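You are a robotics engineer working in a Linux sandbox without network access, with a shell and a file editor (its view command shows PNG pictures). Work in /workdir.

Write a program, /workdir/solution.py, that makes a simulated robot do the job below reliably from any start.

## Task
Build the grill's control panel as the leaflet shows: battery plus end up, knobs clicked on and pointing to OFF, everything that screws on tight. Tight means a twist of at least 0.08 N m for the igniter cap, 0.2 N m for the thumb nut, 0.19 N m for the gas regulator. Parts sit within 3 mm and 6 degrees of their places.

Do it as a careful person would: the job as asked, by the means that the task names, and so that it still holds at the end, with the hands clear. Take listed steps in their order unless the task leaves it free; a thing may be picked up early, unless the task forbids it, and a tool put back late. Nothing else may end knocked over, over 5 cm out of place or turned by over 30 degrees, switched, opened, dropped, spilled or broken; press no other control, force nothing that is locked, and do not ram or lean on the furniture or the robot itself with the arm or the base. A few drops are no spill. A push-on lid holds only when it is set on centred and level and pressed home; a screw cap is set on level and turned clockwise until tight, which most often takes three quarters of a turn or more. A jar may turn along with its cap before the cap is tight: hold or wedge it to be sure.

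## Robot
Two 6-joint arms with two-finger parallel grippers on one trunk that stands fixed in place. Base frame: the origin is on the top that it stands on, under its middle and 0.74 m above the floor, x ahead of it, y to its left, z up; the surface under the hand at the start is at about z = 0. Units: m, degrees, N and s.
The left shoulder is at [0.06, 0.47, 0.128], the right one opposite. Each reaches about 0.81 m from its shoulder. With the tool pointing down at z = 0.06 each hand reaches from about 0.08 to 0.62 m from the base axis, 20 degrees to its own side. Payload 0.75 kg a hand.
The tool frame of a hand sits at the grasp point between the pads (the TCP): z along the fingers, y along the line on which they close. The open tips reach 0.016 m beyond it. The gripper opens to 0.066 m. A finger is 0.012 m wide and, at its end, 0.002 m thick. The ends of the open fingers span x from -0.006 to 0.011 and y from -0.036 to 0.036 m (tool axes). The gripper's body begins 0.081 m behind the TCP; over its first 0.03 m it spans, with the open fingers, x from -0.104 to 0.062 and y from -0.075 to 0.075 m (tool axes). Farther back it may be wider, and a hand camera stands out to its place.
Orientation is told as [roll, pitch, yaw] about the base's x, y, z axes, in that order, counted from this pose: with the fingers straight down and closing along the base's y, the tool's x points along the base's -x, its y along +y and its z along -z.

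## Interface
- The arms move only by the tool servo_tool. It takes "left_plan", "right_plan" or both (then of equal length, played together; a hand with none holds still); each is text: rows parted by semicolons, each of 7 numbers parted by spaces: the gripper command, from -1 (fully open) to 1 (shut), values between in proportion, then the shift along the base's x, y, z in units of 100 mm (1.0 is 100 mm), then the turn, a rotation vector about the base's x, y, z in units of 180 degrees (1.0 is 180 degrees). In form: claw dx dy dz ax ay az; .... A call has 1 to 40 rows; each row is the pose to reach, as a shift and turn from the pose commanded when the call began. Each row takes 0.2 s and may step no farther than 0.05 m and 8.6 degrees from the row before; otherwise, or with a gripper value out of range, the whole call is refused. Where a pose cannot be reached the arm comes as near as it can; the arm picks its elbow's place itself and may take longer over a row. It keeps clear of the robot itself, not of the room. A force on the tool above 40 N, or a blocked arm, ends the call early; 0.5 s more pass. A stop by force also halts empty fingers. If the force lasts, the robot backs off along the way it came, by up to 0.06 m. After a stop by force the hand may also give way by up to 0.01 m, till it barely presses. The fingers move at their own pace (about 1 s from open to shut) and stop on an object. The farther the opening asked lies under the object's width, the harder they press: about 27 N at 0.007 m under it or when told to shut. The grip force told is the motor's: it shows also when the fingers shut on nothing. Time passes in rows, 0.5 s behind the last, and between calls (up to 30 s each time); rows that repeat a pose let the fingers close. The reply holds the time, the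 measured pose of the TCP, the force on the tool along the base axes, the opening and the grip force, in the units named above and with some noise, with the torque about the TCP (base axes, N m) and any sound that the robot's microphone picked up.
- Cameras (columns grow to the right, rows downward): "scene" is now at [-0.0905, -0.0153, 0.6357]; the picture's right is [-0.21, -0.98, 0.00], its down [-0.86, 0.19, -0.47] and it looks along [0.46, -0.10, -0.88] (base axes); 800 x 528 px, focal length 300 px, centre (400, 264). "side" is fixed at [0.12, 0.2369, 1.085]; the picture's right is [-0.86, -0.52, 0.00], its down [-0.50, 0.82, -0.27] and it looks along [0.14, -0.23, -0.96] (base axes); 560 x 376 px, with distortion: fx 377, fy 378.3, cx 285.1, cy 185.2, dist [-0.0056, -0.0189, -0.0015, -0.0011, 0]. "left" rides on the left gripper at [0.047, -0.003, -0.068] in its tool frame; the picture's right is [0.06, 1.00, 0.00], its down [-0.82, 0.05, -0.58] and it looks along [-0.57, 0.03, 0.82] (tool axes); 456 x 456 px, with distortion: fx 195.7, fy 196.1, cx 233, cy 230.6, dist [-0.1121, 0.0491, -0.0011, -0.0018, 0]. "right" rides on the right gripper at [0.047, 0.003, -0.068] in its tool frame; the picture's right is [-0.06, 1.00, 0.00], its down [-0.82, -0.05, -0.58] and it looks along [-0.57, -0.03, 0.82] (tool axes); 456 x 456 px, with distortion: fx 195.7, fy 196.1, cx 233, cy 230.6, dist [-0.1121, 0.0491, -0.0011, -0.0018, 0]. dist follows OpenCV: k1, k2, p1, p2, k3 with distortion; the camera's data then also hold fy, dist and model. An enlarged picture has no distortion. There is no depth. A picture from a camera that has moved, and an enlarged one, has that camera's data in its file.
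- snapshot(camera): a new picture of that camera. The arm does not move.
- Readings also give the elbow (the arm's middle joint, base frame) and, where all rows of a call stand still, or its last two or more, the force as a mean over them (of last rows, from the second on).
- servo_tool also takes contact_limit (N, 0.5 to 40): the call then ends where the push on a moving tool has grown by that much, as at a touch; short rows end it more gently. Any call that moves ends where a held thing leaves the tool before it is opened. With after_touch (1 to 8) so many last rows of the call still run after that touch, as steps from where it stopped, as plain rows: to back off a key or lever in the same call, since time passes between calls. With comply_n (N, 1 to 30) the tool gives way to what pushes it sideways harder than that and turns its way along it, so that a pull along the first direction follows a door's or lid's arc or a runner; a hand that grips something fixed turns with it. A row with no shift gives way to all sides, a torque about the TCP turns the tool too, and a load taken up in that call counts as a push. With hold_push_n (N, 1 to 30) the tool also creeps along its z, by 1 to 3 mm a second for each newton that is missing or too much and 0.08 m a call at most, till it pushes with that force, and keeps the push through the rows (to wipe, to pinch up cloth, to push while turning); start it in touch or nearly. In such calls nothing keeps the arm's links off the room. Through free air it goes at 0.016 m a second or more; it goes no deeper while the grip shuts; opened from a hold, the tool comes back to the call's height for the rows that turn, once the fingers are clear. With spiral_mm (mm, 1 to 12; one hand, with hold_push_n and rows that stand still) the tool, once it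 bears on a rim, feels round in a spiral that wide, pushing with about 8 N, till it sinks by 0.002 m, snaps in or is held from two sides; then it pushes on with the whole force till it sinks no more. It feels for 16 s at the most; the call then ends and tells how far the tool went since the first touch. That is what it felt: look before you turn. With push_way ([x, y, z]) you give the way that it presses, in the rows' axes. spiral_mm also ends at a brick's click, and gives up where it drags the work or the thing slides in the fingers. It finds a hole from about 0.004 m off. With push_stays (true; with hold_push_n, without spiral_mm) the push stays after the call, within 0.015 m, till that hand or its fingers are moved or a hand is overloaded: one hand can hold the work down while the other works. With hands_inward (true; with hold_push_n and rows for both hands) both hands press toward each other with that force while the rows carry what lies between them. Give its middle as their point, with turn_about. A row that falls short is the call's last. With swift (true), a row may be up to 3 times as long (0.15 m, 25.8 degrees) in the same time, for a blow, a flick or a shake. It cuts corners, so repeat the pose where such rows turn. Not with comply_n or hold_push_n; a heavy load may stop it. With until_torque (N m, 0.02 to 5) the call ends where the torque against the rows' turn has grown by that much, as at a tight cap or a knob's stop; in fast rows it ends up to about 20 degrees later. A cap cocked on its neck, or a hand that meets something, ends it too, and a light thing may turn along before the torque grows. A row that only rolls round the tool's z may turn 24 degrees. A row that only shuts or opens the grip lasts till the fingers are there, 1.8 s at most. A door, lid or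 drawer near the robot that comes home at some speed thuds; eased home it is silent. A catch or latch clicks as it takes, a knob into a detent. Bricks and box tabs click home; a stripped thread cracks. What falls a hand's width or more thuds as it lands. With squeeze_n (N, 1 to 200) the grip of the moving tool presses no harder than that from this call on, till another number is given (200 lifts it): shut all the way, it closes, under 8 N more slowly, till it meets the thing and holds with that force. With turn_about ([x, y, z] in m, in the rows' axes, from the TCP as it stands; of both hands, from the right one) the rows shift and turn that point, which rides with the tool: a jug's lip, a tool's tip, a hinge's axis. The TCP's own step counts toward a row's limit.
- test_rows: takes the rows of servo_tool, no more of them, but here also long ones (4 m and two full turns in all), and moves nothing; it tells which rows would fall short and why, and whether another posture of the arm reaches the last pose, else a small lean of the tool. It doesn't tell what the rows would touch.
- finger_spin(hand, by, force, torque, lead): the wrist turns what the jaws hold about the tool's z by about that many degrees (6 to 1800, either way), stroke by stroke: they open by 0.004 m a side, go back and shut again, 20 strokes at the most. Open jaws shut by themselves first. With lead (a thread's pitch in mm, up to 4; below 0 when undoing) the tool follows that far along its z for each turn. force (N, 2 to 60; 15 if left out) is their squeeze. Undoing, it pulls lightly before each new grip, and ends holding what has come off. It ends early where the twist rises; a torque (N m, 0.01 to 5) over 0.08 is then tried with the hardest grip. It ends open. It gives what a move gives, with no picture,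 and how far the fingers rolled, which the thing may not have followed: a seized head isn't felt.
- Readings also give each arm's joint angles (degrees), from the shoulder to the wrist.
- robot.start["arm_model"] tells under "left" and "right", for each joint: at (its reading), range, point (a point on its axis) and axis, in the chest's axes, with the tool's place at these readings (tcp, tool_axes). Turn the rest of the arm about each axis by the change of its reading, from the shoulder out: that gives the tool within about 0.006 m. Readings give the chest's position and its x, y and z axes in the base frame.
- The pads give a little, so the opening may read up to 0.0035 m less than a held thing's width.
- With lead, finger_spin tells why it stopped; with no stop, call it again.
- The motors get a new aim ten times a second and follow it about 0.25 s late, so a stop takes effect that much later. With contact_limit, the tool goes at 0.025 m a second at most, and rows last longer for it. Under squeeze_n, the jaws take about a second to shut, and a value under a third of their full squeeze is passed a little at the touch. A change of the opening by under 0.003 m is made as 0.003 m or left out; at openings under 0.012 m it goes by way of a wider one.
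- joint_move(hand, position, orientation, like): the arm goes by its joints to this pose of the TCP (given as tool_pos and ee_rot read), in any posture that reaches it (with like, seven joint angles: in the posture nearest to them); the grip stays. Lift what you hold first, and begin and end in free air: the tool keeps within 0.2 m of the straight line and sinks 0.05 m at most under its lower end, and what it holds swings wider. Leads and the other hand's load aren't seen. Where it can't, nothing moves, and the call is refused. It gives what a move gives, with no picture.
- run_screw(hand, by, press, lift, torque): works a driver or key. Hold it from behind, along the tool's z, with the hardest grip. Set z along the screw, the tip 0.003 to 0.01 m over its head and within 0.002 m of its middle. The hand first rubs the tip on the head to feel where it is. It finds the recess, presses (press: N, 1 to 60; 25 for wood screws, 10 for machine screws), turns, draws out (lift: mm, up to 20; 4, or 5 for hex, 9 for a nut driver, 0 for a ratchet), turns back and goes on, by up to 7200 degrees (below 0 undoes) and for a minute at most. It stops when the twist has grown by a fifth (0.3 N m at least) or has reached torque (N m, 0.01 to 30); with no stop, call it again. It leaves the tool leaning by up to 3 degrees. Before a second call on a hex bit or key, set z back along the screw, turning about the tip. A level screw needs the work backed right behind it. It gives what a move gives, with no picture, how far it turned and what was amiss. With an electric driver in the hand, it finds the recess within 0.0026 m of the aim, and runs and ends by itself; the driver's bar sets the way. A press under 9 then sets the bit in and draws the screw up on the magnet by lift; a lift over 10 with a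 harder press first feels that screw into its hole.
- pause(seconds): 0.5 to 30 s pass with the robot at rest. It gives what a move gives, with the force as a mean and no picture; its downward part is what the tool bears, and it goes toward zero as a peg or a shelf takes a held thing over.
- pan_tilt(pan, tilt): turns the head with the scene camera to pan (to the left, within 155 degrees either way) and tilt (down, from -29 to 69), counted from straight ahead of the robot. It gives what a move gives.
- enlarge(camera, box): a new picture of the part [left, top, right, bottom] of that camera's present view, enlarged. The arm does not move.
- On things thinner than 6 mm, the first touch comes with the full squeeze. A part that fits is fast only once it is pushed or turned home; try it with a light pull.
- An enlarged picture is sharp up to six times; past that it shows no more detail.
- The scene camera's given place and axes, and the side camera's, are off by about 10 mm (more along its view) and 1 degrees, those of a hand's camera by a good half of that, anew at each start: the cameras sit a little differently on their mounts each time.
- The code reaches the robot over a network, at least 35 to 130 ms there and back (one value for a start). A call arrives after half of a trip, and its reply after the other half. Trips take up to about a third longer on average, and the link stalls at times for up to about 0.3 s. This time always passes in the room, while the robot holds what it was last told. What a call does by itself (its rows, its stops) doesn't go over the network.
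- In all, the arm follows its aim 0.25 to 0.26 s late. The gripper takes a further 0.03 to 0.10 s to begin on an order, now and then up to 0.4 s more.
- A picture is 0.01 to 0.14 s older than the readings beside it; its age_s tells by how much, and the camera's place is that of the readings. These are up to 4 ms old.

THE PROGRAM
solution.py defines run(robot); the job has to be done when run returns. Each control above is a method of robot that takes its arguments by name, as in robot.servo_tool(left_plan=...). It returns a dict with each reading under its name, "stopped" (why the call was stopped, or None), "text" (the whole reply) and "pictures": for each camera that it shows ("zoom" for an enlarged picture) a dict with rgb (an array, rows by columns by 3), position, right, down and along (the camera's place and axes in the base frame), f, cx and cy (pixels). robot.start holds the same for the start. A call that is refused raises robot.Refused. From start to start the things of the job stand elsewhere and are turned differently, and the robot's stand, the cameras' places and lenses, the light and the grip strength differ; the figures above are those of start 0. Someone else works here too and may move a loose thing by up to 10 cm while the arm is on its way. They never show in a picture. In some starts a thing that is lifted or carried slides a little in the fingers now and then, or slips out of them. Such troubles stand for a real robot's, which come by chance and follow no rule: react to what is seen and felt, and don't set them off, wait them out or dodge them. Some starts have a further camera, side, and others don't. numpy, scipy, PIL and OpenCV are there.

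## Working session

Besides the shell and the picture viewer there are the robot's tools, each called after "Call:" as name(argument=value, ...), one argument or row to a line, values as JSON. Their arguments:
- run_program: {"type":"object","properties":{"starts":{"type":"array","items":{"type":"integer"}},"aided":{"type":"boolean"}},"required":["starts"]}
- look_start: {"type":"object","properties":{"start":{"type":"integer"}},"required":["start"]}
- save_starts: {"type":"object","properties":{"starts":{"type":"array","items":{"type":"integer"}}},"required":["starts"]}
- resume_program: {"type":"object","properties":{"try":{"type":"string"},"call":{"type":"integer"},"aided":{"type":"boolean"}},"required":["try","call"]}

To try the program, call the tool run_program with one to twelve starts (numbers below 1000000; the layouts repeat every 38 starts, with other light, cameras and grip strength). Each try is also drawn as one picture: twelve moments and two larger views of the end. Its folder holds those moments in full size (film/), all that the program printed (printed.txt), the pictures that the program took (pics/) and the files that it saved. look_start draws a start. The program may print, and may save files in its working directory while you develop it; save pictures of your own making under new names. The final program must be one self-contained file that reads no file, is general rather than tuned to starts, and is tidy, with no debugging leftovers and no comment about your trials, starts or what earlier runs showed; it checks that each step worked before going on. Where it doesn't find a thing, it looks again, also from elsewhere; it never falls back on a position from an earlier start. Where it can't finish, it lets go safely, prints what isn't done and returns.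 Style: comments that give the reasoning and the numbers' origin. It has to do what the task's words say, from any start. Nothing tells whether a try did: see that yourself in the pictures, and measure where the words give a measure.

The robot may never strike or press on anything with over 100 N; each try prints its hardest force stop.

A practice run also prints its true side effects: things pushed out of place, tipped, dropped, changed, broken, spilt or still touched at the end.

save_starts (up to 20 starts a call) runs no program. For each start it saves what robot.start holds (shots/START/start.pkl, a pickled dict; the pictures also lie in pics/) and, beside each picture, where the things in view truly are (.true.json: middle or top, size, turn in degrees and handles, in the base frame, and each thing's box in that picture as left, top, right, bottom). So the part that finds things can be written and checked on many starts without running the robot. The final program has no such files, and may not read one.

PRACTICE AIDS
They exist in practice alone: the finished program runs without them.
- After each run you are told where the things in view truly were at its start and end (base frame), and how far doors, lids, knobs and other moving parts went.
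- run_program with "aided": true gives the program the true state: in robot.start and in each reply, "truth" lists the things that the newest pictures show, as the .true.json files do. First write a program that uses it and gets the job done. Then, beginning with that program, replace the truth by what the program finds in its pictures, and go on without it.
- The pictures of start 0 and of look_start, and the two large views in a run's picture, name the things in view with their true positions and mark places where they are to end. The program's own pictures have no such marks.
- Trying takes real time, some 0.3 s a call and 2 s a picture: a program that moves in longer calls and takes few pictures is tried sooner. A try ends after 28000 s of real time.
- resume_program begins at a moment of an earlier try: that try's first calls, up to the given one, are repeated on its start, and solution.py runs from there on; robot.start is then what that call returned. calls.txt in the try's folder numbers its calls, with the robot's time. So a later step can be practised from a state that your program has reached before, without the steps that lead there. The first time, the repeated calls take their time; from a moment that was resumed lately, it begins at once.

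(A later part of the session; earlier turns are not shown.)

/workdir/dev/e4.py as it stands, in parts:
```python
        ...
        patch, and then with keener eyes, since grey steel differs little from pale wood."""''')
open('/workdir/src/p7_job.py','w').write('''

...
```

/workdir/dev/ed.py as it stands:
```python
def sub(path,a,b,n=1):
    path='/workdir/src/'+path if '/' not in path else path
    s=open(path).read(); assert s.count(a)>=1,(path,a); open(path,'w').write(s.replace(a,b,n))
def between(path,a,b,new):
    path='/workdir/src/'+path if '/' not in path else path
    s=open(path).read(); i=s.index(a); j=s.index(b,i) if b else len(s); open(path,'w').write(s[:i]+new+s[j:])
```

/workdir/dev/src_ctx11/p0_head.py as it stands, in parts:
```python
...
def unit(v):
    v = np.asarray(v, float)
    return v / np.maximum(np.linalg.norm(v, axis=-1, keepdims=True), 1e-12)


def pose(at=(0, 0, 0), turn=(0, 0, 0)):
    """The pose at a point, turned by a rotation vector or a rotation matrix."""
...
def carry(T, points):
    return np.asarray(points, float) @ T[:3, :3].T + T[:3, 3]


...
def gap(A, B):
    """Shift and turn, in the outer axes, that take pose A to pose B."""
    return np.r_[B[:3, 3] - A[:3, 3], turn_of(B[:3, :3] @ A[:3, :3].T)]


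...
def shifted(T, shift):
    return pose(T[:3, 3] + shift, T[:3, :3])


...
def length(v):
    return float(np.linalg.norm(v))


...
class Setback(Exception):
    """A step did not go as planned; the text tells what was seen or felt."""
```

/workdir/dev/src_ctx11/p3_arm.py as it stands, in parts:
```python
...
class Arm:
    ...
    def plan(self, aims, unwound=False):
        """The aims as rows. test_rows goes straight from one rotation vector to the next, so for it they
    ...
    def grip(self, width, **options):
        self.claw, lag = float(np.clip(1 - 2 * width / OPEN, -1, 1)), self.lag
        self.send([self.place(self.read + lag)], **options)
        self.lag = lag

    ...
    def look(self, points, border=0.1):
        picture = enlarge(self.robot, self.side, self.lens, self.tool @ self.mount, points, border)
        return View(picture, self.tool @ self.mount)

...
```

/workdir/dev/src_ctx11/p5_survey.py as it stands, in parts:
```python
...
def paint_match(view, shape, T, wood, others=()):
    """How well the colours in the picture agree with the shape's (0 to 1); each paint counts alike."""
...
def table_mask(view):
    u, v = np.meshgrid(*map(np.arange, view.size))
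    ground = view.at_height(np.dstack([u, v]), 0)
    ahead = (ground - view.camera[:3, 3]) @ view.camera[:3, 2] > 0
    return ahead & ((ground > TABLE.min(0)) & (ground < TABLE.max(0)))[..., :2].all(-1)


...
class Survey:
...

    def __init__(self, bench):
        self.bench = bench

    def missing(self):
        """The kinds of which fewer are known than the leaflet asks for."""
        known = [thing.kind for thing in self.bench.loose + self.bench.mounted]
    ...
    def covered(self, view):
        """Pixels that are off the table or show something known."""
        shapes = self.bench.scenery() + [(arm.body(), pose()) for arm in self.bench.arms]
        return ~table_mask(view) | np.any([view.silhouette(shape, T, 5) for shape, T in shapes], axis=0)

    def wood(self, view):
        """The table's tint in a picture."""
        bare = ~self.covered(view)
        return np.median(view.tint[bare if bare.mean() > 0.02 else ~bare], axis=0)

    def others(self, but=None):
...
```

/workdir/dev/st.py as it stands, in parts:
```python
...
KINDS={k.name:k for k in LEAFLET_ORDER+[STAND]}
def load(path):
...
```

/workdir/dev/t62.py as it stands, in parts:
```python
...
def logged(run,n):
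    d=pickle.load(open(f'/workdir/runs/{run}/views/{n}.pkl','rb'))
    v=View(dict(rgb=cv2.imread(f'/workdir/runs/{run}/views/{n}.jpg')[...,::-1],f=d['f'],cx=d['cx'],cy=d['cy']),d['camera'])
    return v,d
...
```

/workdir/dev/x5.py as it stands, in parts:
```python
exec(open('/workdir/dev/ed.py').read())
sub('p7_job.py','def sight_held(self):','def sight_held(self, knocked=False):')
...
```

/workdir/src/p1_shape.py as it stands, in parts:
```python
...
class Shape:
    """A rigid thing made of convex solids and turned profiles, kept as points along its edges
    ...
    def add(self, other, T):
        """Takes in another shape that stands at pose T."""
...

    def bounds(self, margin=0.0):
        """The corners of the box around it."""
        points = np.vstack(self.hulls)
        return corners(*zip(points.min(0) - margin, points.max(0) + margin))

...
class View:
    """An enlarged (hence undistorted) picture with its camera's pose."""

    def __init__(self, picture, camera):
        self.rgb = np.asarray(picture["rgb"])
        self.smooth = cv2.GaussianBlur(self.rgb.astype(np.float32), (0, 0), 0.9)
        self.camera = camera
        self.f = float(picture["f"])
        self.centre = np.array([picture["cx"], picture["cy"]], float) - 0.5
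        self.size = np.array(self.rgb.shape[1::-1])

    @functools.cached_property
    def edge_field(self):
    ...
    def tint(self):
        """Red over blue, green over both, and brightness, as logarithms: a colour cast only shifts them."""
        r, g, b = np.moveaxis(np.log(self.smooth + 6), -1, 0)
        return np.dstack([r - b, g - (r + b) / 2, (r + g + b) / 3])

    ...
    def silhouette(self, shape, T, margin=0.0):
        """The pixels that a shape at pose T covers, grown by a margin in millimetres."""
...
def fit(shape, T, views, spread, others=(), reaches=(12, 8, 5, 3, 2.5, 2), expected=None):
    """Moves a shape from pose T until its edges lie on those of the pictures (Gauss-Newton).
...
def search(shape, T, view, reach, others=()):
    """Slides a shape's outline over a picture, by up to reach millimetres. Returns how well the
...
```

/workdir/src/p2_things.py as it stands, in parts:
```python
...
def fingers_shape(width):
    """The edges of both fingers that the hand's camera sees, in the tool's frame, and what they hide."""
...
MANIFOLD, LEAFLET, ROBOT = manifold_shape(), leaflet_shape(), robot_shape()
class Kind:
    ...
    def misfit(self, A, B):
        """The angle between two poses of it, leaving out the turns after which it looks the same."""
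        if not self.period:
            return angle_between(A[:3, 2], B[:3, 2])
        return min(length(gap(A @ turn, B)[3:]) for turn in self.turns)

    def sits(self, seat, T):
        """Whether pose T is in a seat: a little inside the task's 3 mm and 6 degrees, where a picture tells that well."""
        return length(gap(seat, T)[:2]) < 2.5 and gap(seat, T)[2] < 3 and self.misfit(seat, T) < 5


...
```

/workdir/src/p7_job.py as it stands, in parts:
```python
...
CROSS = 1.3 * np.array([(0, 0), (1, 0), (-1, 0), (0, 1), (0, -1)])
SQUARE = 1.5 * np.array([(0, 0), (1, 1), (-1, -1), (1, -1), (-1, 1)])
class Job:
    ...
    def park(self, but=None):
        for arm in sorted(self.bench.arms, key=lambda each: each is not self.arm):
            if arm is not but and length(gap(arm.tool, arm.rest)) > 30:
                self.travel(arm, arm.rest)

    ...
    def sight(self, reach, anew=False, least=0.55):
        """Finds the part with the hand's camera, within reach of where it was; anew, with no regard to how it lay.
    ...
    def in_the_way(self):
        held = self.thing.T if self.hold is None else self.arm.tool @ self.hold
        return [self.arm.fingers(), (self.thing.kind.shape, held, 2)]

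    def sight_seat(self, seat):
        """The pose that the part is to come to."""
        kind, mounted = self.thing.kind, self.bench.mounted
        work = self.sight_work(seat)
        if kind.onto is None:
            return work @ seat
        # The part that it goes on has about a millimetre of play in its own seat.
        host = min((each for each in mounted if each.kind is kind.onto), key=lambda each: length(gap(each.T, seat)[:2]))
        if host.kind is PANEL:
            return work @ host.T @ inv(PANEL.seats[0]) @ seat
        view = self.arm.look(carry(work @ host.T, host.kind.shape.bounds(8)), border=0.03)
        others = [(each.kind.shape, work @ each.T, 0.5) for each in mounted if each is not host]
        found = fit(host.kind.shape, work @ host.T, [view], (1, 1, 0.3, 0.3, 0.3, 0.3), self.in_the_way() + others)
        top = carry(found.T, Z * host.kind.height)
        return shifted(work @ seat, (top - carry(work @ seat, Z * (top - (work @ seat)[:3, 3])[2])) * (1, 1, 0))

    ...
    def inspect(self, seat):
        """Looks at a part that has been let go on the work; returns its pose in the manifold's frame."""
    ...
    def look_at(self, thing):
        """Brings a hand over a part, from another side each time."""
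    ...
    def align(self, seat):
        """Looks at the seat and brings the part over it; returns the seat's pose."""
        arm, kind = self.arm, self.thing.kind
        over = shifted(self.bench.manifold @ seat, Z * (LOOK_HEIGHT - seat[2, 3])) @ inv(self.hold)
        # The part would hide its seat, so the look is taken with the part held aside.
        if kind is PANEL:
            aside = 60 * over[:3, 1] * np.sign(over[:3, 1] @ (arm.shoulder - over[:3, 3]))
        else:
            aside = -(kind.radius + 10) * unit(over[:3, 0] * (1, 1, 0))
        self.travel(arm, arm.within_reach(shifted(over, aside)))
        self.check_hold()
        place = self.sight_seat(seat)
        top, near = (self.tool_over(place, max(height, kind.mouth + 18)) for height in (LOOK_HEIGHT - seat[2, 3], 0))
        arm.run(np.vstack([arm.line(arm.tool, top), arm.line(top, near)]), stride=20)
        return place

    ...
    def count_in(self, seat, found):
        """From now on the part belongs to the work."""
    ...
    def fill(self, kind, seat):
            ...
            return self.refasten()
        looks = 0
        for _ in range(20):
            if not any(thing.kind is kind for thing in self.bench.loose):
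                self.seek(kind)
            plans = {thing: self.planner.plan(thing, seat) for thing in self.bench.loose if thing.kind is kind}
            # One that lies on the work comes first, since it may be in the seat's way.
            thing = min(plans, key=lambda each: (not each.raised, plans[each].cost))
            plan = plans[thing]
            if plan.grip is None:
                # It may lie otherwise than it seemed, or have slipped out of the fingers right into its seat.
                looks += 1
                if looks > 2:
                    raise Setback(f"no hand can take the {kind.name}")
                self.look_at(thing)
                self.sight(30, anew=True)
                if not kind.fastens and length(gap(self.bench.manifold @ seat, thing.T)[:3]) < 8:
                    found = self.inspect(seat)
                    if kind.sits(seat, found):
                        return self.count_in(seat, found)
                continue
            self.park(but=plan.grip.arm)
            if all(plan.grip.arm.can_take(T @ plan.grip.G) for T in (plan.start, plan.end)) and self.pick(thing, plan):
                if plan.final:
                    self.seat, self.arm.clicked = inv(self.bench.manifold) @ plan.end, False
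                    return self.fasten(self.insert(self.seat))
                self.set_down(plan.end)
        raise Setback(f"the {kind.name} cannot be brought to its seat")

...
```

View /workdir/dev/v.png

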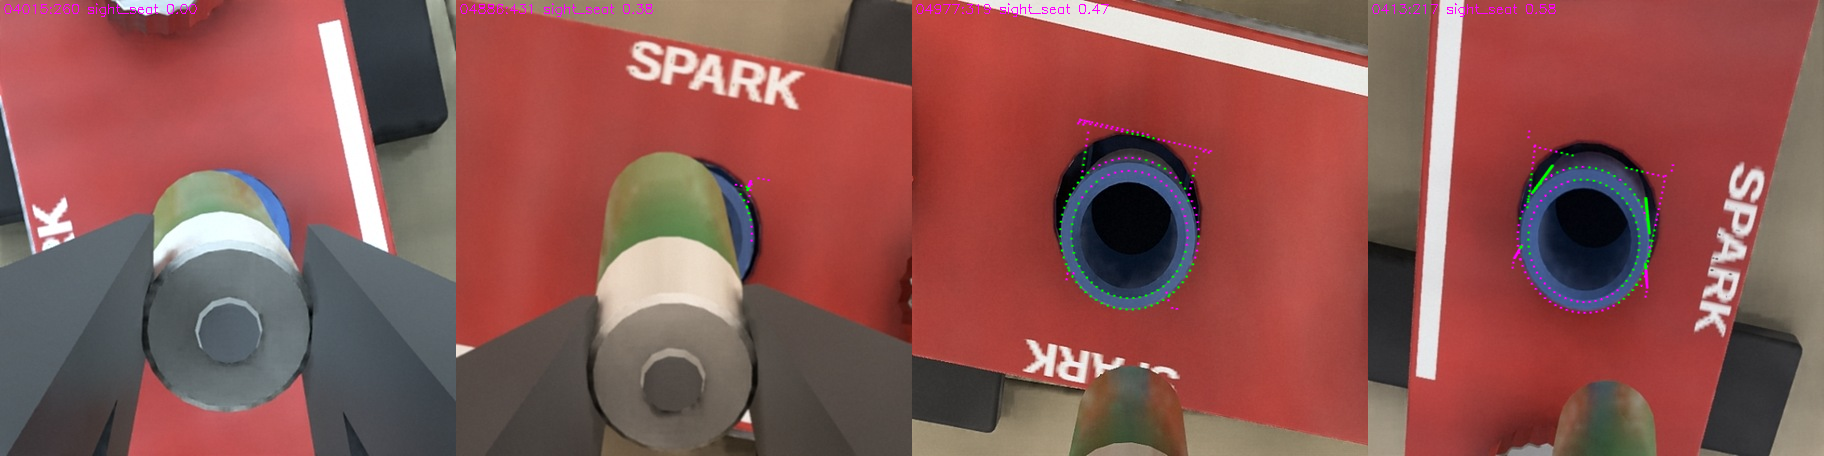

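```bash
cd /workdir; grep -n "View(" src/*.py dev/h.py; cat > /tmp/e.py <<'E'
exec(open('/workdir/dev/ed.py').read())
f='src/p7_job.py'
sub('src/p1_shape.py','''    def bounds(self, margin=0.0):
''','''    def above(self, height):
        """The same shape without its edges under a height."""
        shape = Shape().add(self, pose())
        shape.edges, shape.walls = (rows[rows[:, 2] > height] for rows in (self.edges, self.walls))
        return shape

    def bounds(self, margin=0.0):
''')
sub(f,'''        found = fit(host.kind.shape, work @ host.T, [view], (1, 1, 0.3, 0.3, 0.3, 0.3), self.in_the_way() + others)
        top = carry(found.T, Z * host.kind.height)
''','''        # Only its top stands out of the panel, and the rim of the hole would draw a single fit to it.
        fits = [fit(host.kind.shape.above(42), shifted(work @ host.T, (*aside, 0)), [view], (1.5, 1.5, 0.7, 0.3, 0.3, 0.3),
                    self.in_the_way() + others, (8, 5, 3, 2), work @ host.T) for aside in (*CROSS, *SQUARE[1:])]
        found = max(fits, key=lambda each: each.support)
        top = carry(found.T if found.support > 0.5 else work @ host.T, Z * host.kind.height)
''')
sub(f,'''            aside = -(kind.radius + 10) * unit(over[:3, 0] * (1, 1, 0))
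''','''            aside = -(max(kind.radius, 14) + 10) * unit(over[:3, 0] * (1, 1, 0))
''')
between(f,'''            plan = plans[thing]
''','''            self.park(but=plan.grip.arm)
''','''            plan, place = plans[thing], self.bench.manifold @ seat
            if not kind.fastens and length(gap(place, thing.T)[:3]) < 6 and kind.misfit(place, thing.T) < 8:
                # It may have slipped out of the fingers right into its seat.
                self.look_at(thing)
                found = self.inspect(seat)
                if kind.sits(seat, found):
                    return self.count_in(seat, found)
            if plan.grip is None:
                # It may lie otherwise than it seemed.
                looks += 1
                if looks > 2:
                    raise Setback(f"no hand can take the {kind.name}")
                self.look_at(thing)
                self.sight(30, anew=True)
                continue
''')
sub('src/p1_shape.py','''    """An enlarged (hence undistorted) picture with its camera's pose."""

    def __init__(self, picture, camera):
''','''    """An enlarged (hence undistorted) picture with its camera's pose and name."""

    def __init__(self, picture, camera, name="scene"):
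''')
sub('src/p1_shape.py','''        self.camera = camera
        self.f =''','''        self.camera, self.name = camera, name
        self.f =''')
sub('src/p3_arm.py','return View(picture, self.tool @ self.mount)','return View(picture, self.tool @ self.mount, self.side)')
sub('src/p5_survey.py','''        """The table's tint in a picture."""
        bare = ~self.covered(view)
        return np.median(view.tint[bare if bare.mean() > 0.02 else ~bare], axis=0)
''','''        """The table's tint in a picture or, if little of it shows there, as the same camera last saw it."""
        bare = ~self.covered(view)
        if bare.mean() > 0.1 or view.name not in self.woods:
            self.woods[view.name] = np.median(view.tint[bare if bare.any() else ~bare], axis=0)
        return self.woods[view.name]
''')
sub('src/p5_survey.py','''    def __init__(self, bench):
        self.bench = bench

    def missing''','''    def __init__(self, bench):
        self.bench = bench
        self.woods = {}

    def missing''')
E
python3 /tmp/e.py; python3 dev/build.py dev/h.py
cat > dev/t74.py <<'E'
# is the wood tint steady per camera through a run?
exec(open('/workdir/dev/t62.py').read().split("if __name__")[0])
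for run in ['049_start91','049_start77','041_start17']:
    j=load(run+'/state0.pkl'); b=j.bench; side=None
    for l in open(f'/workdir/runs/{run}/log.txt'):
        m=re.search(r'PICK .*? (left|right)',l)
        if m: side=m[1]
        m=re.search(r' v(\d+) (sight|inspect) sup',l)
        if not m or (m[2]=='inspect' and prev=='inspect'): 
            prev=m[2] if m else None; continue
        prev=m[2]
        v,d=logged(run,int(m[1])); k=KINDS[d['kind']]
        if k.name not in('knob','battery','igniter cap'): continue
        sh=Shape().add(MANIFOLD,pose())
        for n,T in d['mounted']: sh.add(KINDS[n].shape,T)
        o=[(fingers_shape(round(d['width'])),d['tool'],1.5),(sh,b.manifold,0.5)]
        cov=v.silhouette(k.shape,d['T'],5)|v.silhouette(o[0][0],d['tool'],5)|v.silhouette(sh,b.manifold,5)|~table_mask(v)|v.silhouette(LEAFLET,b.leaflet,5)
        wood=np.median(v.tint[~cov if (~cov).any() else cov],axis=0)
        print(run[9:],m[1],m[2],k.name,side,round((~cov).mean(),2),wood.round(2).tolist(),round(paint_match(v,k.shape,d['T'],wood,o),2)) if int(m[1])<345 or run!='049_start91' else 0
E
python3 dev/t74.py | sed 's/0000[0-9]*//g;s/9999[0-9]*//g' | cut -c1-120
```

```text
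src/p3_arm.py:265:        return View(picture, self.tool @ self.mount)
src/p3_arm.py:316:        return View(picture, self.told @ self.mount)
2297 lines
91 240 sight knob right 0.56 [0.31, 0.05, 5.28] 0.94
91 241 sight knob right 0.56 [0.31, 0.05, 5.28] 0.45
91 242 sight knob right 0.36 [0.31, 0.05, 5.21] 0.96
91 243 sight knob right 0.36 [0.31, 0.05, 5.21] 0.46
91 247 sight knob right 0.47 [0.33, 0.05, 5.21] 0.95
91 248 sight knob right 0.47 [0.33, 0.05, 5.21] 0.45
91 249 sight knob left 0.56 [0.31, 0.05, 5.23] 0.96
91 250 sight knob left 0.56 [0.31, 0.05, 5.23] 0.46
91 251 sight knob left 0.47 [0.31, 0.05, 5.07] 0.96
91 252 sight knob left 0.47 [0.31, 0.05, 5.07] 0.46
91 262 inspect knob left 0.22 [0.31, 0.05, 5.13] 0.96
91 273 sight knob right 0.61 [0.33, 0.05, 5.26] 0.96
91 274 sight knob right 0.61 [0.33, 0.05, 5.26] 0.47
91 275 sight knob right 0.48 [0.33, 0.07, 5.11] 0.97
91 276 sight knob right 0.48 [0.33, 0.07, 5.11] 0.47
91 283 inspect knob right 0.14 [0.33, 0.05, 5.13] 0.96
91 294 sight knob right 0.63 [0.31, 0.05, 5.26] 0.95
91 295 sight knob right 0.63 [0.31, 0.05, 5.26] 0.46
91 296 sight knob right 0.48 [0.33, 0.07, 5.11] 0.96
91 297 sight knob right 0.48 [0.33, 0.07, 5.11] 0.46
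91 304 inspect knob right 0.18 [0.36, 0.07, 5.13] 0.94
91 315 sight battery left 0.54 [0.31, 0.05, 5.25] 1.0
91 316 sight battery left 0.39 [0.31, 0.05, 5.15] 1.0
91 329 inspect battery left 0.01 [0.37, 0.05, 4.88] 0.96
91 340 sight battery left 0.2 [0.31, 0.05, 5.26] 0.79
91 341 sight battery left 0.11 [0.33, 0.05, 5.07] 1.0
91 342 sight battery left 0.11 [0.31, 0.05, 5.21] 0.78
91 343 sight battery left 0.03 [0.31, 0.05, 5.17] 0.78
77 244 sight knob right 0.64 [0.28, 0.05, 5.15] 0.94
77 245 sight knob right 0.64 [0.28, 0.05, 5.15] 0.45
77 246 sight knob right 0.48 [0.28, 0.05, 5.03] 0.97
77 247 sight knob right 0.48 [0.28, 0.05, 5.03] 0.47
77 258 inspect knob right 0.23 [0.3, 0.05, 4.92] 0.87
77 269 sight knob right 0.64 [0.28, 0.05, 5.11] 0.96
77 270 sight knob right 0.64 [0.28, 0.05, 5.11] 0.46
77 271 sight knob right 0.49 [0.28, 0.05, 4.94] 0.97
77 272 sight knob right 0.48 [0.28, 0.05, 4.94] 0.47
77 281 inspect knob right 0.21 [0.31, 0.05, 4.96] 0.87
77 292 sight knob right 0.65 [0.28, 0.05, 5.11] 0.96
77 293 sight knob right 0.65 [0.28, 0.05, 5.11] 0.46
77 294 sight knob right 0.49 [0.28, 0.05, 4.98] 0.96
77 295 sight knob right 0.49 [0.28, 0.05, 4.98] 0.46
77 303 inspect knob right 0.34 [0.31, 0.05, 5.01] 0.88
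77 314 sight battery right 0.55 [0.28, 0.05, 5.05] 1.0
77 315 sight battery right 0.39 [0.28, 0.05, 4.94] 1.0
77 322 inspect battery right 0.05 [0.28, 0.05, 5.13] 1.0
77 332 sight igniter cap right 0.61 [0.28, 0.05, 5.07] 0.89
77 333 sight igniter cap right 0.61 [0.28, 0.05, 5.07] 0.83
77 334 sight igniter cap right 0.41 [0.28, 0.05, 5.03] 0.92
77 335 sight igniter cap right 0.38 [0.28, 0.05, 5.03] 0.74
77 347 inspect igniter cap right 0.18 [0.3, 0.05, 5.09] 0.9
17 162 sight knob left 0.92 [0.25, 0.05, 4.96] 0.95
17 163 sight knob left 0.73 [0.25, 0.05, 4.98] 0.96
17 172 inspect knob left 0.39 [0.20, 0.03, 4.11] 0.5
17 177 sight knob right 0.64 [0.28, 0.05, 5.15] 0.94
17 178 sight knob right 0.47 [0.28, 0.05, 5.09] 0.97
17 187 inspect knob right 0.2 [0.31, 0.05, 5.05] 0.87
17 192 sight knob right 0.56 [0.28, 0.05, 5.21] 0.95
17 193 sight knob right 0.36 [0.28, 0.05, 5.19] 0.96
17 201 inspect knob right 0.13 [0.31, 0.05, 4.90] 0.9
17 206 sight battery right 0.58 [0.28, 0.05, 5.26] 1.0
17 207 sight battery right 0.44 [0.28, 0.05, 5.21] 0.97
17 216 inspect battery right 0.05 [0.28, 0.03, 5.23] 0.73
17 221 sight igniter cap right 0.56 [0.28, 0.05, 5.15] 0.88
17 222 sight igniter cap right 0.56 [0.28, 0.05, 5.15] 1.0
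17 223 sight igniter cap right 0.42 [0.28, 0.05, 5.01] 0.99
17 224 sight igniter cap right 0.42 [0.28, 0.05, 5.01] 1.0
17 229 sight igniter cap right 0.49 [0.28, 0.05, 5.25] 0.89
17 230 sight igniter cap right 0.49 [0.28, 0.05, 5.25] 0.94
17 231 sight igniter cap right 0.62 [0.28, 0.05, 5.23] 0.93
17 232 sight igniter cap right 0.62 [0.28, 0.05, 5.23] 0.95
17 233 sight igniter cap right 0.41 [0.28, 0.05, 5.0] 0.95
17 234 sight igniter cap right 0.38 [0.28, 0.05, 5.0] 0.82
17 244 inspect igniter cap right 0.21 [0.3, 0.05, 5.01] 0.76
```

```bash
cd /workdir; echo '{"botch":[11,13],"bias":[7,8,9,10,12,14]}' > dev/cfg.json
```

```text
(no output)
```

Call:
run_program(
  starts=[81,82,83,84,89,91],
  aided=true,
)

```text
start 81: the program ran to its end; ended at 2290 s after 1478 calls; force stops 1, the hardest at 40 N; side effects: none; picture: runs/050_start81/film.png
truly, at the start (base frame, m): gas manifold middle [0.35, 0.079, 0.036], turned -92.0 degrees; gas valve middle [0.176, 0.22, 0.031], turned -115.0 degrees; knob bezel middle [0.22, -0.111, 0.007], turned 99.0 degrees; gas valve middle [0.197, 0.05, 0.031], turned 165.0 degrees; knob bezel middle [0.172, 0.148, 0.007], turned -61.0 degrees; gas valve middle [0.392, 0.316, 0.031], turned -65.0 degrees; knob bezel middle [0.117, 0.067, 0.007], turned 122.0 degrees; spark igniter middle [0.132, 0.316, 0.026], turned 162.0 degrees; igniter battery middle [0.282, -0.179, 0.025], turned -113.0 degrees; front panel middle [0.491, 0.131, 0.007], turned 87.0 degrees; burner knob middle [0.331, -0.364, 0.013], turned 169.0 degrees; burner knob middle [0.527, -0.41, 0.013], turned 115.0 degrees; burner knob middle [0.204, -0.393, 0.013], turned 10.0 degrees; thumb nut middle [0.46, -0.368, 0.008],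 turned -167.0 degrees; thumb nut middle [0.19, -0.227, 0.008], turned -157.0 degrees; igniter cap middle [0.462, -0.168, 0.015], turned 149.0 degrees
truly, at the end (base frame, m): gas manifold middle [0.349, 0.079, 0.036], turned -93.0 degrees; gas valve middle [0.359, 0.135, 0.051], turned -93.0 degrees; knob bezel middle [0.348, 0.075, 0.06], turned -139.0 degrees; gas valve middle [0.356, 0.074, 0.051], turned -93.0 degrees; knob bezel middle [0.352, 0.135, 0.06], turned -93.0 degrees; gas valve middle [0.352, 0.012, 0.051], turned -93.0 degrees; knob bezel middle [0.345, 0.011, 0.06], turned -77.0 degrees; spark igniter middle [0.343, -0.054, 0.046], turned -96.0 degrees; igniter battery middle [0.343, -0.054, 0.055], turned -36.0 degrees; front panel middle [0.347, 0.044, 0.052], turned -93.0 degrees; burner knob middle [0.352, 0.135, 0.081], turned -93.0 degrees; burner knob middle [0.346, 0.012, 0.081], turned -93.0 degrees; burner knob middle [0.349, 0.075, 0.081], turned -93.0 degrees; thumb nut middle [0.354, 0.189, 0.066], turned 118.0 degrees; thumb nut middle [0.341, -0.101, 0.066], turned 174.0 degrees; igniter cap middle [0.343, -0.054, 0.077], turned -95.0 degrees
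Trying again, because the left arm stopped: stopped in row 5 (left hand): the held thing left the tool; the commanded pose is now the measured one.
Trying again, because the left arm stopped: stopped in row 5 (left hand): the held thing left the tool; the commanded pose is now the measured one.
Trying again, because the valve has turned in the fingers.
Trying again, because the bezel does not sit in its place.
Trying again, because the knob does not sit in its place.
Trying again, because the knob has come off.
Trying again, because the battery does not show in its seat.
All parts are mounted.
mounted 16 cpu 406 wall 1663

start 82: the program ran to its end; ended at 2123 s after 1435 calls; force stops 0; side effects: none; picture: runs/050_start82/film.png
truly, at the start (base frame, m): gas manifold middle [0.29, -0.005, 0.036], turned -90.0 degrees; gas valve middle [0.206, 0.434, 0.031], turned -73.0 degrees; knob bezel middle [0.296, 0.383, 0.007], turned 20.0 degrees; gas valve middle [0.331, 0.253, 0.031], turned -71.0 degrees; knob bezel middle [0.188, 0.063, 0.007], turned 165.0 degrees; gas valve middle [0.503, 0.224, 0.031], turned 128.0 degrees; knob bezel middle [0.173, -0.072, 0.007], turned 175.0 degrees; spark igniter middle [0.09, 0.169, 0.026], turned -75.0 degrees; igniter battery middle [0.089, 0.02, 0.025], turned 95.0 degrees; front panel middle [0.438, -0.002, 0.007], turned 107.0 degrees; burner knob middle [0.042, -0.22, 0.013], turned -51.0 degrees; burner knob middle [0.325, -0.394, 0.013], turned 15.0 degrees; burner knob middle [0.215, -0.255, 0.013], turned -74.0 degrees; thumb nut middle [0.419, -0.341, 0.008], turned 44.0 degrees; thumb nut middle [0.041, 0.1, 0.008], turned 145.0 degrees; igniter cap middle [0.154, -0.25, 0.015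], turned 17.0 degrees
truly, at the end (base frame, m): gas manifold middle [0.287, -0.005, 0.036], turned -90.0 degrees; gas valve middle [0.294, -0.009, 0.051], turned -90.0 degrees; knob bezel middle [0.289, 0.052, 0.06], turned 35.0 degrees; gas valve middle [0.293, -0.073, 0.051], turned -90.0 degrees; knob bezel middle [0.288, -0.009, 0.06], turned -30.0 degrees; gas valve middle [0.295, 0.052, 0.051], turned -90.0 degrees; knob bezel middle [0.287, -0.071, 0.06], turned -151.0 degrees; spark igniter middle [0.286, -0.138, 0.046], turned 87.0 degrees; igniter battery middle [0.286, -0.138, 0.055], turned -77.0 degrees; front panel middle [0.287, -0.039, 0.052], turned -90.0 degrees; burner knob middle [0.287, -0.009, 0.081], turned -91.0 degrees; burner knob middle [0.288, 0.052, 0.081], turned -90.0 degrees; burner knob middle [0.286, -0.073, 0.081], turned -90.0 degrees; thumb nut middle [0.287, 0.105, 0.066], turned -160.0 degrees; thumb nut middle [0.286, -0.185, 0.066], turned -84.0 degrees; igniter cap middle [0.286, -0.138, 0.077], turned 118.0 degrees
Trying again, because the left arm stopped: stopped in row 5 (left hand): the held thing left the tool; the commanded pose is now the measured one.
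Trying again, because the left arm stopped: stopped in row 5 (left hand): the held thing left the tool; the commanded pose is now the measured one.
Trying again, because the bezel has turned in the fingers.
Trying again, because the knob does not show in its seat.
Trying again, because the knob does not show in its seat.
Trying again, because the knob is not where it was.
Trying again, because the battery does not show in its seat.
All parts are mounted.
mounted 16 cpu 250 wall 1429

start 83: the program ran to its end; ended at 1985 s after 1294 calls; force stops 1, the hardest at 40 N; side effects: none; picture: runs/050_start83/film.png
truly, at the start (base frame, m): gas manifold middle [0.34, 0.045, 0.036], turned -90.0 degrees; gas valve middle [0.243, 0.338, 0.031], turned 112.0 degrees; knob bezel middle [0.187, 0.106, 0.007], turned -48.0 degrees; gas valve middle [0.089, 0.301, 0.031], turned 127.0 degrees; knob bezel middle [0.224, -0.049, 0.007], turned 163.0 degrees; gas valve middle [0.246, 0.024, 0.031], turned 105.0 degrees; knob bezel middle [0.102, -0.01, 0.007], turned 92.0 degrees; spark igniter middle [0.31, 0.3, 0.026], turned 174.0 degrees; igniter battery middle [0.423, -0.176, 0.025], turned 167.0 degrees; front panel middle [0.507, 0.147, 0.007], turned -95.0 degrees; burner knob middle [0.249, -0.263, 0.013], turned 153.0 degrees; burner knob middle [0.168, -0.146, 0.013], turned -123.0 degrees; burner knob middle [0.412, -0.227, 0.013], turned -76.0 degrees; thumb nut middle [0.241, 0.172, 0.008], turned -92.0 degrees; thumb nut middle [0.16, 0.004, 0.008], turned 107.0 degrees; igniter cap middle [0.359, -0.362, 0.015], turned 132.0 degrees
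truly, at the end (base frame, m): gas manifold middle [0.34, 0.045, 0.036], turned -90.0 degrees; gas valve middle [0.347, 0.101, 0.051], turned -90.0 degrees; knob bezel middle [0.341, 0.101, 0.06], turned -63.0 degrees; gas valve middle [0.347, -0.022, 0.051], turned -90.0 degrees; knob bezel middle [0.34, 0.04, 0.06], turned 119.0 degrees; gas valve middle [0.347, 0.039, 0.051], turned -90.0 degrees; knob bezel middle [0.341, -0.021, 0.06], turned -72.0 degrees; spark igniter middle [0.34, -0.088, 0.046], turned -93.0 degrees; igniter battery middle [0.34, -0.088, 0.055], turned -93.0 degrees; front panel middle [0.34, 0.01, 0.052], turned -90.0 degrees; burner knob middle [0.34, -0.022, 0.081], turned -88.0 degrees; burner knob middle [0.34, 0.101, 0.081], turned -89.0 degrees; burner knob middle [0.34, 0.039, 0.081], turned -90.0 degrees; thumb nut middle [0.34, 0.155, 0.066], turned -68.0 degrees; thumb nut middle [0.34, -0.135, 0.066], turned 38.0 degrees; igniter cap middle [0.34, -0.088, 0.077], turned 70.0 degrees
Trying again, because the left arm stopped: stopped in row 5 (left hand): the held thing left the tool; the commanded pose is now the measured one.
Trying again, because the knob does not show in its seat.
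Trying again, because the knob does not show in its seat.
Trying again, because the battery does not show in its seat.
All parts are mounted.
mounted 16 cpu 133 wall 1212

start 84: the program ran to its end; ended at 2076 s after 1267 calls; force stops 0; side effects: none; picture: runs/050_start84/film.png
truly, at the start (base frame, m): gas manifold middle [0.348, -0.073, 0.036], turned -92.0 degrees; gas valve middle [0.179, 0.142, 0.031], turned -45.0 degrees; knob bezel middle [0.212, 0.372, 0.007], turned 147.0 degrees; gas valve middle [0.368, 0.2, 0.031], turned 138.0 degrees; knob bezel middle [0.344, 0.336, 0.007], turned -70.0 degrees; gas valve middle [0.343, 0.448, 0.031], turned -75.0 degrees; knob bezel middle [0.138, -0.018, 0.007], turned 65.0 degrees; spark igniter middle [0.104, 0.273, 0.026], turned 139.0 degrees; igniter battery middle [0.218, -0.172, 0.025], turned -73.0 degrees; front panel middle [0.464, -0.094, 0.007], turned -89.0 degrees; burner knob middle [0.241, -0.256, 0.013], turned -64.0 degrees; burner knob middle [0.26, -0.372, 0.013], turned 108.0 degrees; burner knob middle [0.338, -0.394, 0.013], turned -1.0 degrees; thumb nut middle [0.533, -0.177, 0.008], turned -171.0 degrees; thumb nut middle [0.263, -0.569, 0.008], turned 81.0 degrees; igniter cap middle [0.531, -0.337, 0.015], turned -104.0 degrees
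truly, at the end (base frame, m): gas manifold middle [0.346, -0.072, 0.036], turned -92.0 degrees; knob bezel middle [0.345, -0.138, 0.06], turned -98.0 degrees; gas valve middle [0.354, -0.076, 0.051], turned -92.0 degrees; knob bezel middle [0.349, -0.014, 0.06], turned 133.0 degrees; gas valve middle [0.355, -0.014, 0.051], turned -92.0 degrees; knob bezel middle [0.347, -0.077, 0.06], turned 74.0 degrees; spark igniter middle [0.342, -0.205, 0.046], turned 85.0 degrees; igniter battery middle [0.343, -0.205, 0.055], turned 84.0 degrees; front panel middle [0.345, -0.107, 0.052], turned -92.0 degrees; burner knob middle [0.347, -0.076, 0.081], turned -92.0 degrees; burner knob middle [0.348, -0.014, 0.081], turned -92.0 degrees; burner knob middle [0.345, -0.138, 0.081], turned -92.0 degrees; thumb nut middle [0.34, -0.252, 0.066], turned 30.0 degrees; thumb nut middle [0.349, 0.038, 0.066], turned 52.0 degrees; igniter cap middle [0.342, -0.205, 0.077], turned 35.0 degrees; gas regulator middle [0.351, 0.101, 0.067], turned 136.0 degrees
Trying again, because the knob does not sit in its place.
Trying again, because the knob has come off.
Trying again, because the battery does not show in its seat.
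All parts are mounted.
mounted 16 cpu 210 wall 1326

start 89: the program ran to its end; ended at 2236 s after 1416 calls; force stops 1, the hardest at 40 N; side effects: none; picture: runs/050_start89/film.png
truly, at the start (base frame, m): gas manifold middle [0.321, -0.023, 0.036], turned -88.0 degrees; gas valve middle [0.201, 0.316, 0.031], turned -84.0 degrees; knob bezel middle [0.326, 0.243, 0.007], turned -62.0 degrees; gas valve middle [0.368, 0.36, 0.031], turned -55.0 degrees; knob bezel middle [0.186, -0.112, 0.007], turned -85.0 degrees; gas valve middle [0.211, -0.045, 0.031], turned 52.0 degrees; knob bezel middle [0.088, -0.017, 0.007], turned -11.0 degrees; spark igniter middle [0.438, 0.195, 0.026], turned 115.0 degrees; igniter battery middle [0.325, -0.417, 0.025], turned 47.0 degrees; front panel middle [0.502, -0.068, 0.007], turned -87.0 degrees; burner knob middle [0.501, -0.349, 0.013], turned -180.0 degrees; burner knob middle [0.27, -0.314, 0.013], turned -162.0 degrees; burner knob middle [0.451, -0.429, 0.013], turned -132.0 degrees; thumb nut middle [0.023, -0.194, 0.008], turned 53.0 degrees; thumb nut middle [0.366, -0.262, 0.008], turned 80.0 degrees; igniter cap middle [0.264, -0.544, 0.015], turned -47.0 degrees
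truly, at the end (base frame, m): gas manifold middle [0.319, -0.022, 0.036], turned -88.0 degrees; gas valve middle [0.327, -0.026, 0.051], turned -88.0 degrees; knob bezel middle [0.317, 0.036, 0.06], turned -122.0 degrees; gas valve middle [0.324, 0.036, 0.051], turned -88.0 degrees; knob bezel middle [0.319, -0.026, 0.06], turned -41.0 degrees; gas valve middle [0.329, -0.088, 0.051], turned -88.0 degrees; knob bezel middle [0.322, -0.088, 0.06], turned 6.0 degrees; igniter battery middle [0.324, -0.154, 0.055], turned 149.0 degrees; front panel middle [0.32, -0.057, 0.052], turned -88.0 degrees; burner knob middle [0.322, -0.089, 0.081], turned -87.0 degrees; burner knob middle [0.32, -0.027, 0.081], turned -87.0 degrees; burner knob middle [0.317, 0.036, 0.081], turned -88.0 degrees; thumb nut middle [0.327, -0.202, 0.066], turned 16.0 degrees; thumb nut middle [0.314, 0.088, 0.066], turned -74.0 degrees; igniter cap middle [0.325, -0.155, 0.077], turned 100.0 degrees; gas regulator middle [0.311, 0.151, 0.067], turned -45.0 degrees
Trying again, because the bezel has turned in the fingers.
Trying again, because the knob does not sit in its place.
Trying again, because the knob has come off.
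Trying again, because the battery does not show in its seat.
Trying again, because the igniter cap has turned in the fingers.
All parts are mounted.
mounted 16 cpu 158 wall 1391

start 91: the program ran to its end; ended at 1654 s after 1074 calls; force stops 1, the hardest at 40 N; side effects: none; picture: runs/050_start91/film.png
truly, at the start (base frame, m): gas manifold middle [0.325, 0.142, 0.036], turned -92.0 degrees; gas valve middle [0.359, 0.614, 0.031], turned -126.0 degrees; knob bezel middle [0.41, 0.423, 0.007], turned 84.0 degrees; gas valve middle [0.098, 0.339, 0.031], turned 32.0 degrees; knob bezel middle [0.225, -0.137, 0.007], turned 116.0 degrees; gas valve middle [0.512, 0.37, 0.031], turned -33.0 degrees; knob bezel middle [0.475, -0.106, 0.007], turned 66.0 degrees; spark igniter middle [0.069, 0.245, 0.026], turned -49.0 degrees; igniter battery middle [0.127, 0.105, 0.025], turned -163.0 degrees; front panel middle [0.454, 0.123, 0.007], turned -89.0 degrees; burner knob middle [0.31, -0.219, 0.013], turned 35.0 degrees; burner knob middle [0.124, -0.303, 0.013], turned 25.0 degrees; burner knob middle [0.411, -0.272, 0.013], turned -32.0 degrees; thumb nut middle [0.402, -0.126, 0.008], turned 167.0 degrees; thumb nut middle [0.426, -0.177, 0.008], turned -21.0 degrees; igniter cap middle [0.203, 0.126, 0.015], turned -84.0 degrees
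truly, at the end (base frame, m): gas manifold middle [0.322, 0.142, 0.036], turned -92.0 degrees; gas valve middle [0.329, 0.137, 0.051], turned -92.0 degrees; knob bezel middle [0.325, 0.198, 0.06], turned 81.0 degrees; gas valve middle [0.326, 0.075, 0.051], turned -92.0 degrees; knob bezel middle [0.32, 0.073, 0.06], turned 44.0 degrees; gas valve middle [0.331, 0.198, 0.051], turned -92.0 degrees; knob bezel middle [0.322, 0.138, 0.06], turned -47.0 degrees; spark igniter middle [0.317, 0.009, 0.046], turned 86.0 degrees; igniter battery middle [0.317, 0.008, 0.055], turned -139.0 degrees; front panel middle [0.32, 0.107, 0.052], turned -92.0 degrees; burner knob middle [0.324, 0.198, 0.081], turned -92.0 degrees; burner knob middle [0.319, 0.075, 0.081], turned -93.0 degrees; burner knob middle [0.322, 0.138, 0.081], turned -93.0 degrees; thumb nut middle [0.315, -0.038, 0.066], turned -69.0 degrees; thumb nut middle [0.326, 0.252, 0.066], turned 166.0 degrees; igniter cap middle [0.317, 0.009, 0.077], turned 167.0 degrees
Trying again, because the knob is not fast.
Trying again, because the battery does not show in its seat.
All parts are mounted.
mounted 16 cpu 96 wall 921
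```

```bash
cd /workdir; for s in 81 91 82; do echo == $s; grep -E -B0 "SETBACK|BOTCH|pushed|heard" runs/050_start$s/log.txt | sed 's/  */ /g; s/stopped in row.*measured one/LEFT/' | cut -c1-150 | head -30; done; grep -B6 "SETBACK the bezel does not sit" runs/050_start81/log.txt | cut -c1-150
```

```text
== 81
[80] SETBACK the left arm stopped: LEFT TRUE [-278.9 -35.8 12. ] foot 0 yaw 69 tilt 90
--
[86] SETBACK the valve is not where it was TRUE [-278.9 -35.8 12. ] foot 0 yaw 69 tilt 90
--
[94] SETBACK the valve is not where it was TRUE [-278.9 -35.8 12. ] foot 0 yaw 69 tilt 90
--
[98] SETBACK the valve is not where it was TRUE [-278.9 -35.8 12. ] foot 0 yaw 69 tilt 90
--
[102] SETBACK the valve is not where it was TRUE [-278.9 -35.8 12. ] foot 0 yaw 69 tilt 90
--
[210] SETBACK the left arm stopped: LEFT TRUE [-278.9 -35.8 12. ] foot 0 yaw 69 tilt 90
--
[331] SETBACK the valve has turned in the fingers TRUE [68.3 -6.6 74. ] foot 41 yaw -180 tilt 6
--
[796] SETBACK the bezel does not sit in its place TRUE [ 6. 0.3 64. ] foot 51 yaw 134 tilt 11
--
[968] ! servo_tool {} {'heard': 'snap'}
--
[968] pushed 12 at [351.3 136.2 92.7] F [-4.5 6.5 21.1] True
--
[991] BOTCH knob 2.01 -6.02
--
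[1002] pushed 12 at [340.9 65.4 106.9] F [ -6.6 -11.4 16.2] False
--
[1003] pushed 18 at [340.6 65.8 106.3] F [-4.9 -8.3 25.9] False
--
[1004] pushed 24 at [341.1 66.6 105.8] F [ 0.8 -0.6 36.7] False
--
[1005] pushed 30 at [341.4 66.8 106.5] F [-2.5 -3.7 1.3] False
--
== 91
[675] ! servo_tool {} {'heard': 'snap'}
--
[675] pushed 12 at [326. 200.3 98. ] F [ 0.9 0.1 19.3] True
--
[699] BOTCH knob 4.67 1.76
--
[711] pushed 12 at [325.8 129.6 107.2] F [-0.5 -2. 20.7] False
--
[712] pushed 18 at [326.2 129.8 106.8] F [ -7.5 -15.5 25. ] False
--
[713] pushed 24 at [327.4 130.2 106.5] F [-3.8 -9.2 34.7] False
--
[714] pushed 30 at [327.2 130.9 106.5] F [1.8 3.3 4. ] False
--
[719] SETBACK the knob is not fast TRUE [ 6. 0.3 82. ] foot 69 yaw 0 tilt 0
--
[763] ! servo_tool {} {'heard': 'snap'}
--
[763] pushed 12 at [325.5 128.1 94.3] F [-2.8 -6.8 15.3] True
--
[796] ! servo_tool {} {'heard': 'snap'}
--
[796] pushed 12 at [322.2 68.4 94.8] F [-3.5 -9.4 16.2] True
--
[819] BOTCH battery 6.02 0.07
--
[829] SETBACK the battery does not show in its seat TRUE [154.2 1.1 80. ] foot 69 yaw 73 tilt 85
== 82
[99] SETBACK the left arm stopped: LEFT TRUE [-227. 77. 12.] foot 0 yaw -128 tilt 90
--
[156] SETBACK the left arm stopped: LEFT TRUE [-194. 207. 31.] foot 0 yaw -132 tilt 0
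--
[769] SETBACK the bezel has turned in the fingers TRUE [ 2.9 4.1 78. ] foot 65 yaw -120 tilt 12
--
[916] ! servo_tool {} {'heard': 'snap'}
--
[916] pushed 12 at [293.9 48.7 94.1] F [ -5. -11.3 17.2] True
--
[940] BOTCH knob 4.56 4.34
--
[948] pushed 12 at [300. -13.9 112.1] F [ 0.3 -1.9 20.4] False
--
[949] pushed 18 at [300.2 -14.3 111.4] F [ 2.6 4.7 30.8] False
--
[950] pushed 24 at [300.4 -14.7 111.1] F [ 0.3 2. 33.4] False
--
[951] pushed 30 at [303. -15.4 107.1] F [-0.1 -1.1 34.3] False
--
[956] SETBACK the knob does not show in its seat TRUE [ 5.7 17.1 88. ] foot 63 yaw 36 tilt 51
--
[989] SETBACK the knob does not show in its seat TRUE [ 5.7 17.1 88. ] foot 63 yaw 36 tilt 51
--
[1000] SETBACK the knob is not where it was TRUE [ 5.7 17.1 88. ] foot 63 yaw 36 tilt 51
--
[1011] SETBACK the knob is not where it was TRUE [ 5.7 17.1 88. ] foot 63 yaw 36 tilt 51
--
[1015] SETBACK the knob is not where it was TRUE [ 5.7 17.1 88. ] foot 63 yaw 36 tilt 51
--
[796]    v242 inspect sup 0.7 177 moved [-1.  -1.   4.   0.1 -0.2  0. ]
[796]    v243 inspect sup 0.69 177 moved [-1.  -1.   0.7  0.1 -0.2  0. ]
[796]    v244 inspect sup 0.66 178 moved [-1.  -1.  -4.   0.1 -0.2  0. ]
[796]    v245 inspect sup 0.93 158 moved [ 0.4 -0.8  0.4  1.4 -6.7  0. ]
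[796]    v246 inspect sup 0.93 158 moved [ 0.3 -0.9 -5.4  1.2 -6.1  0. ]
[796]  inspected [0.8 0.5 4.4 6.6 1.7 0. ] misfit 6.82
[796] SETBACK the bezel does not sit in its place TRUE [ 6.   0.3 64. ] foot 51 yaw 134 tilt 11
```

```bash
cd /workdir; grep -ho "'heard': '[^']*'" runs/0[345]*/log.txt | sort | uniq -c; cat > dev/t75.py <<'E'
import glob,re,collections,numpy as np
D=collections.defaultdict(list)
for f in sorted(glob.glob('/workdir/runs/04[019]*/log.txt')+glob.glob('/workdir/runs/05*/log.txt')):
    tw=[]
    for l in open(f):
        if 'PICK' in l: tw=[]
        m=re.search(r'tighten \[([^\]]*)\]',l)
        if m: tw.append(max(map(float,m[1].split(','))))
        m=re.search(r'MOUNTED (thumb nut|igniter cap|regulator)',l)
        if m: D[m[1]].append((max(tw),sorted(tw)[-2] if len(tw)>1 else 0,len(tw),f.split('/')[-2]))
for k,v in D.items():
    a=np.array([x[:3] for x in v]); print(k,len(v),'max',np.percentile(a[:,0],[0,10,50,90,100]).round(2),'second',np.percentile(a[:,1],[0,10,50,90,100]).round(2),'n',np.bincount(a[:,2].astype(int)))
E
python3 dev/t75.py
```

```text
    140 'heard': 'snap'
     62 'heard': 'thud'
thumb nut 62 max [0.31 0.32 0.36 0.39 0.43] second [0.29 0.31 0.32 0.35 0.37] n [ 0  0 18 23  9  8  0  0  1  0  0  0  0  1  1  1]
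igniter cap 31 max [0.21 0.23 0.29 0.4  0.45] second [0.19 0.19 0.24 0.29 0.33] n [ 0  0 31]
regulator 31 max [0.3  0.31 0.34 0.38 0.42] second [0.3  0.3  0.31 0.35 0.38] n [ 0  0 30  1]
```

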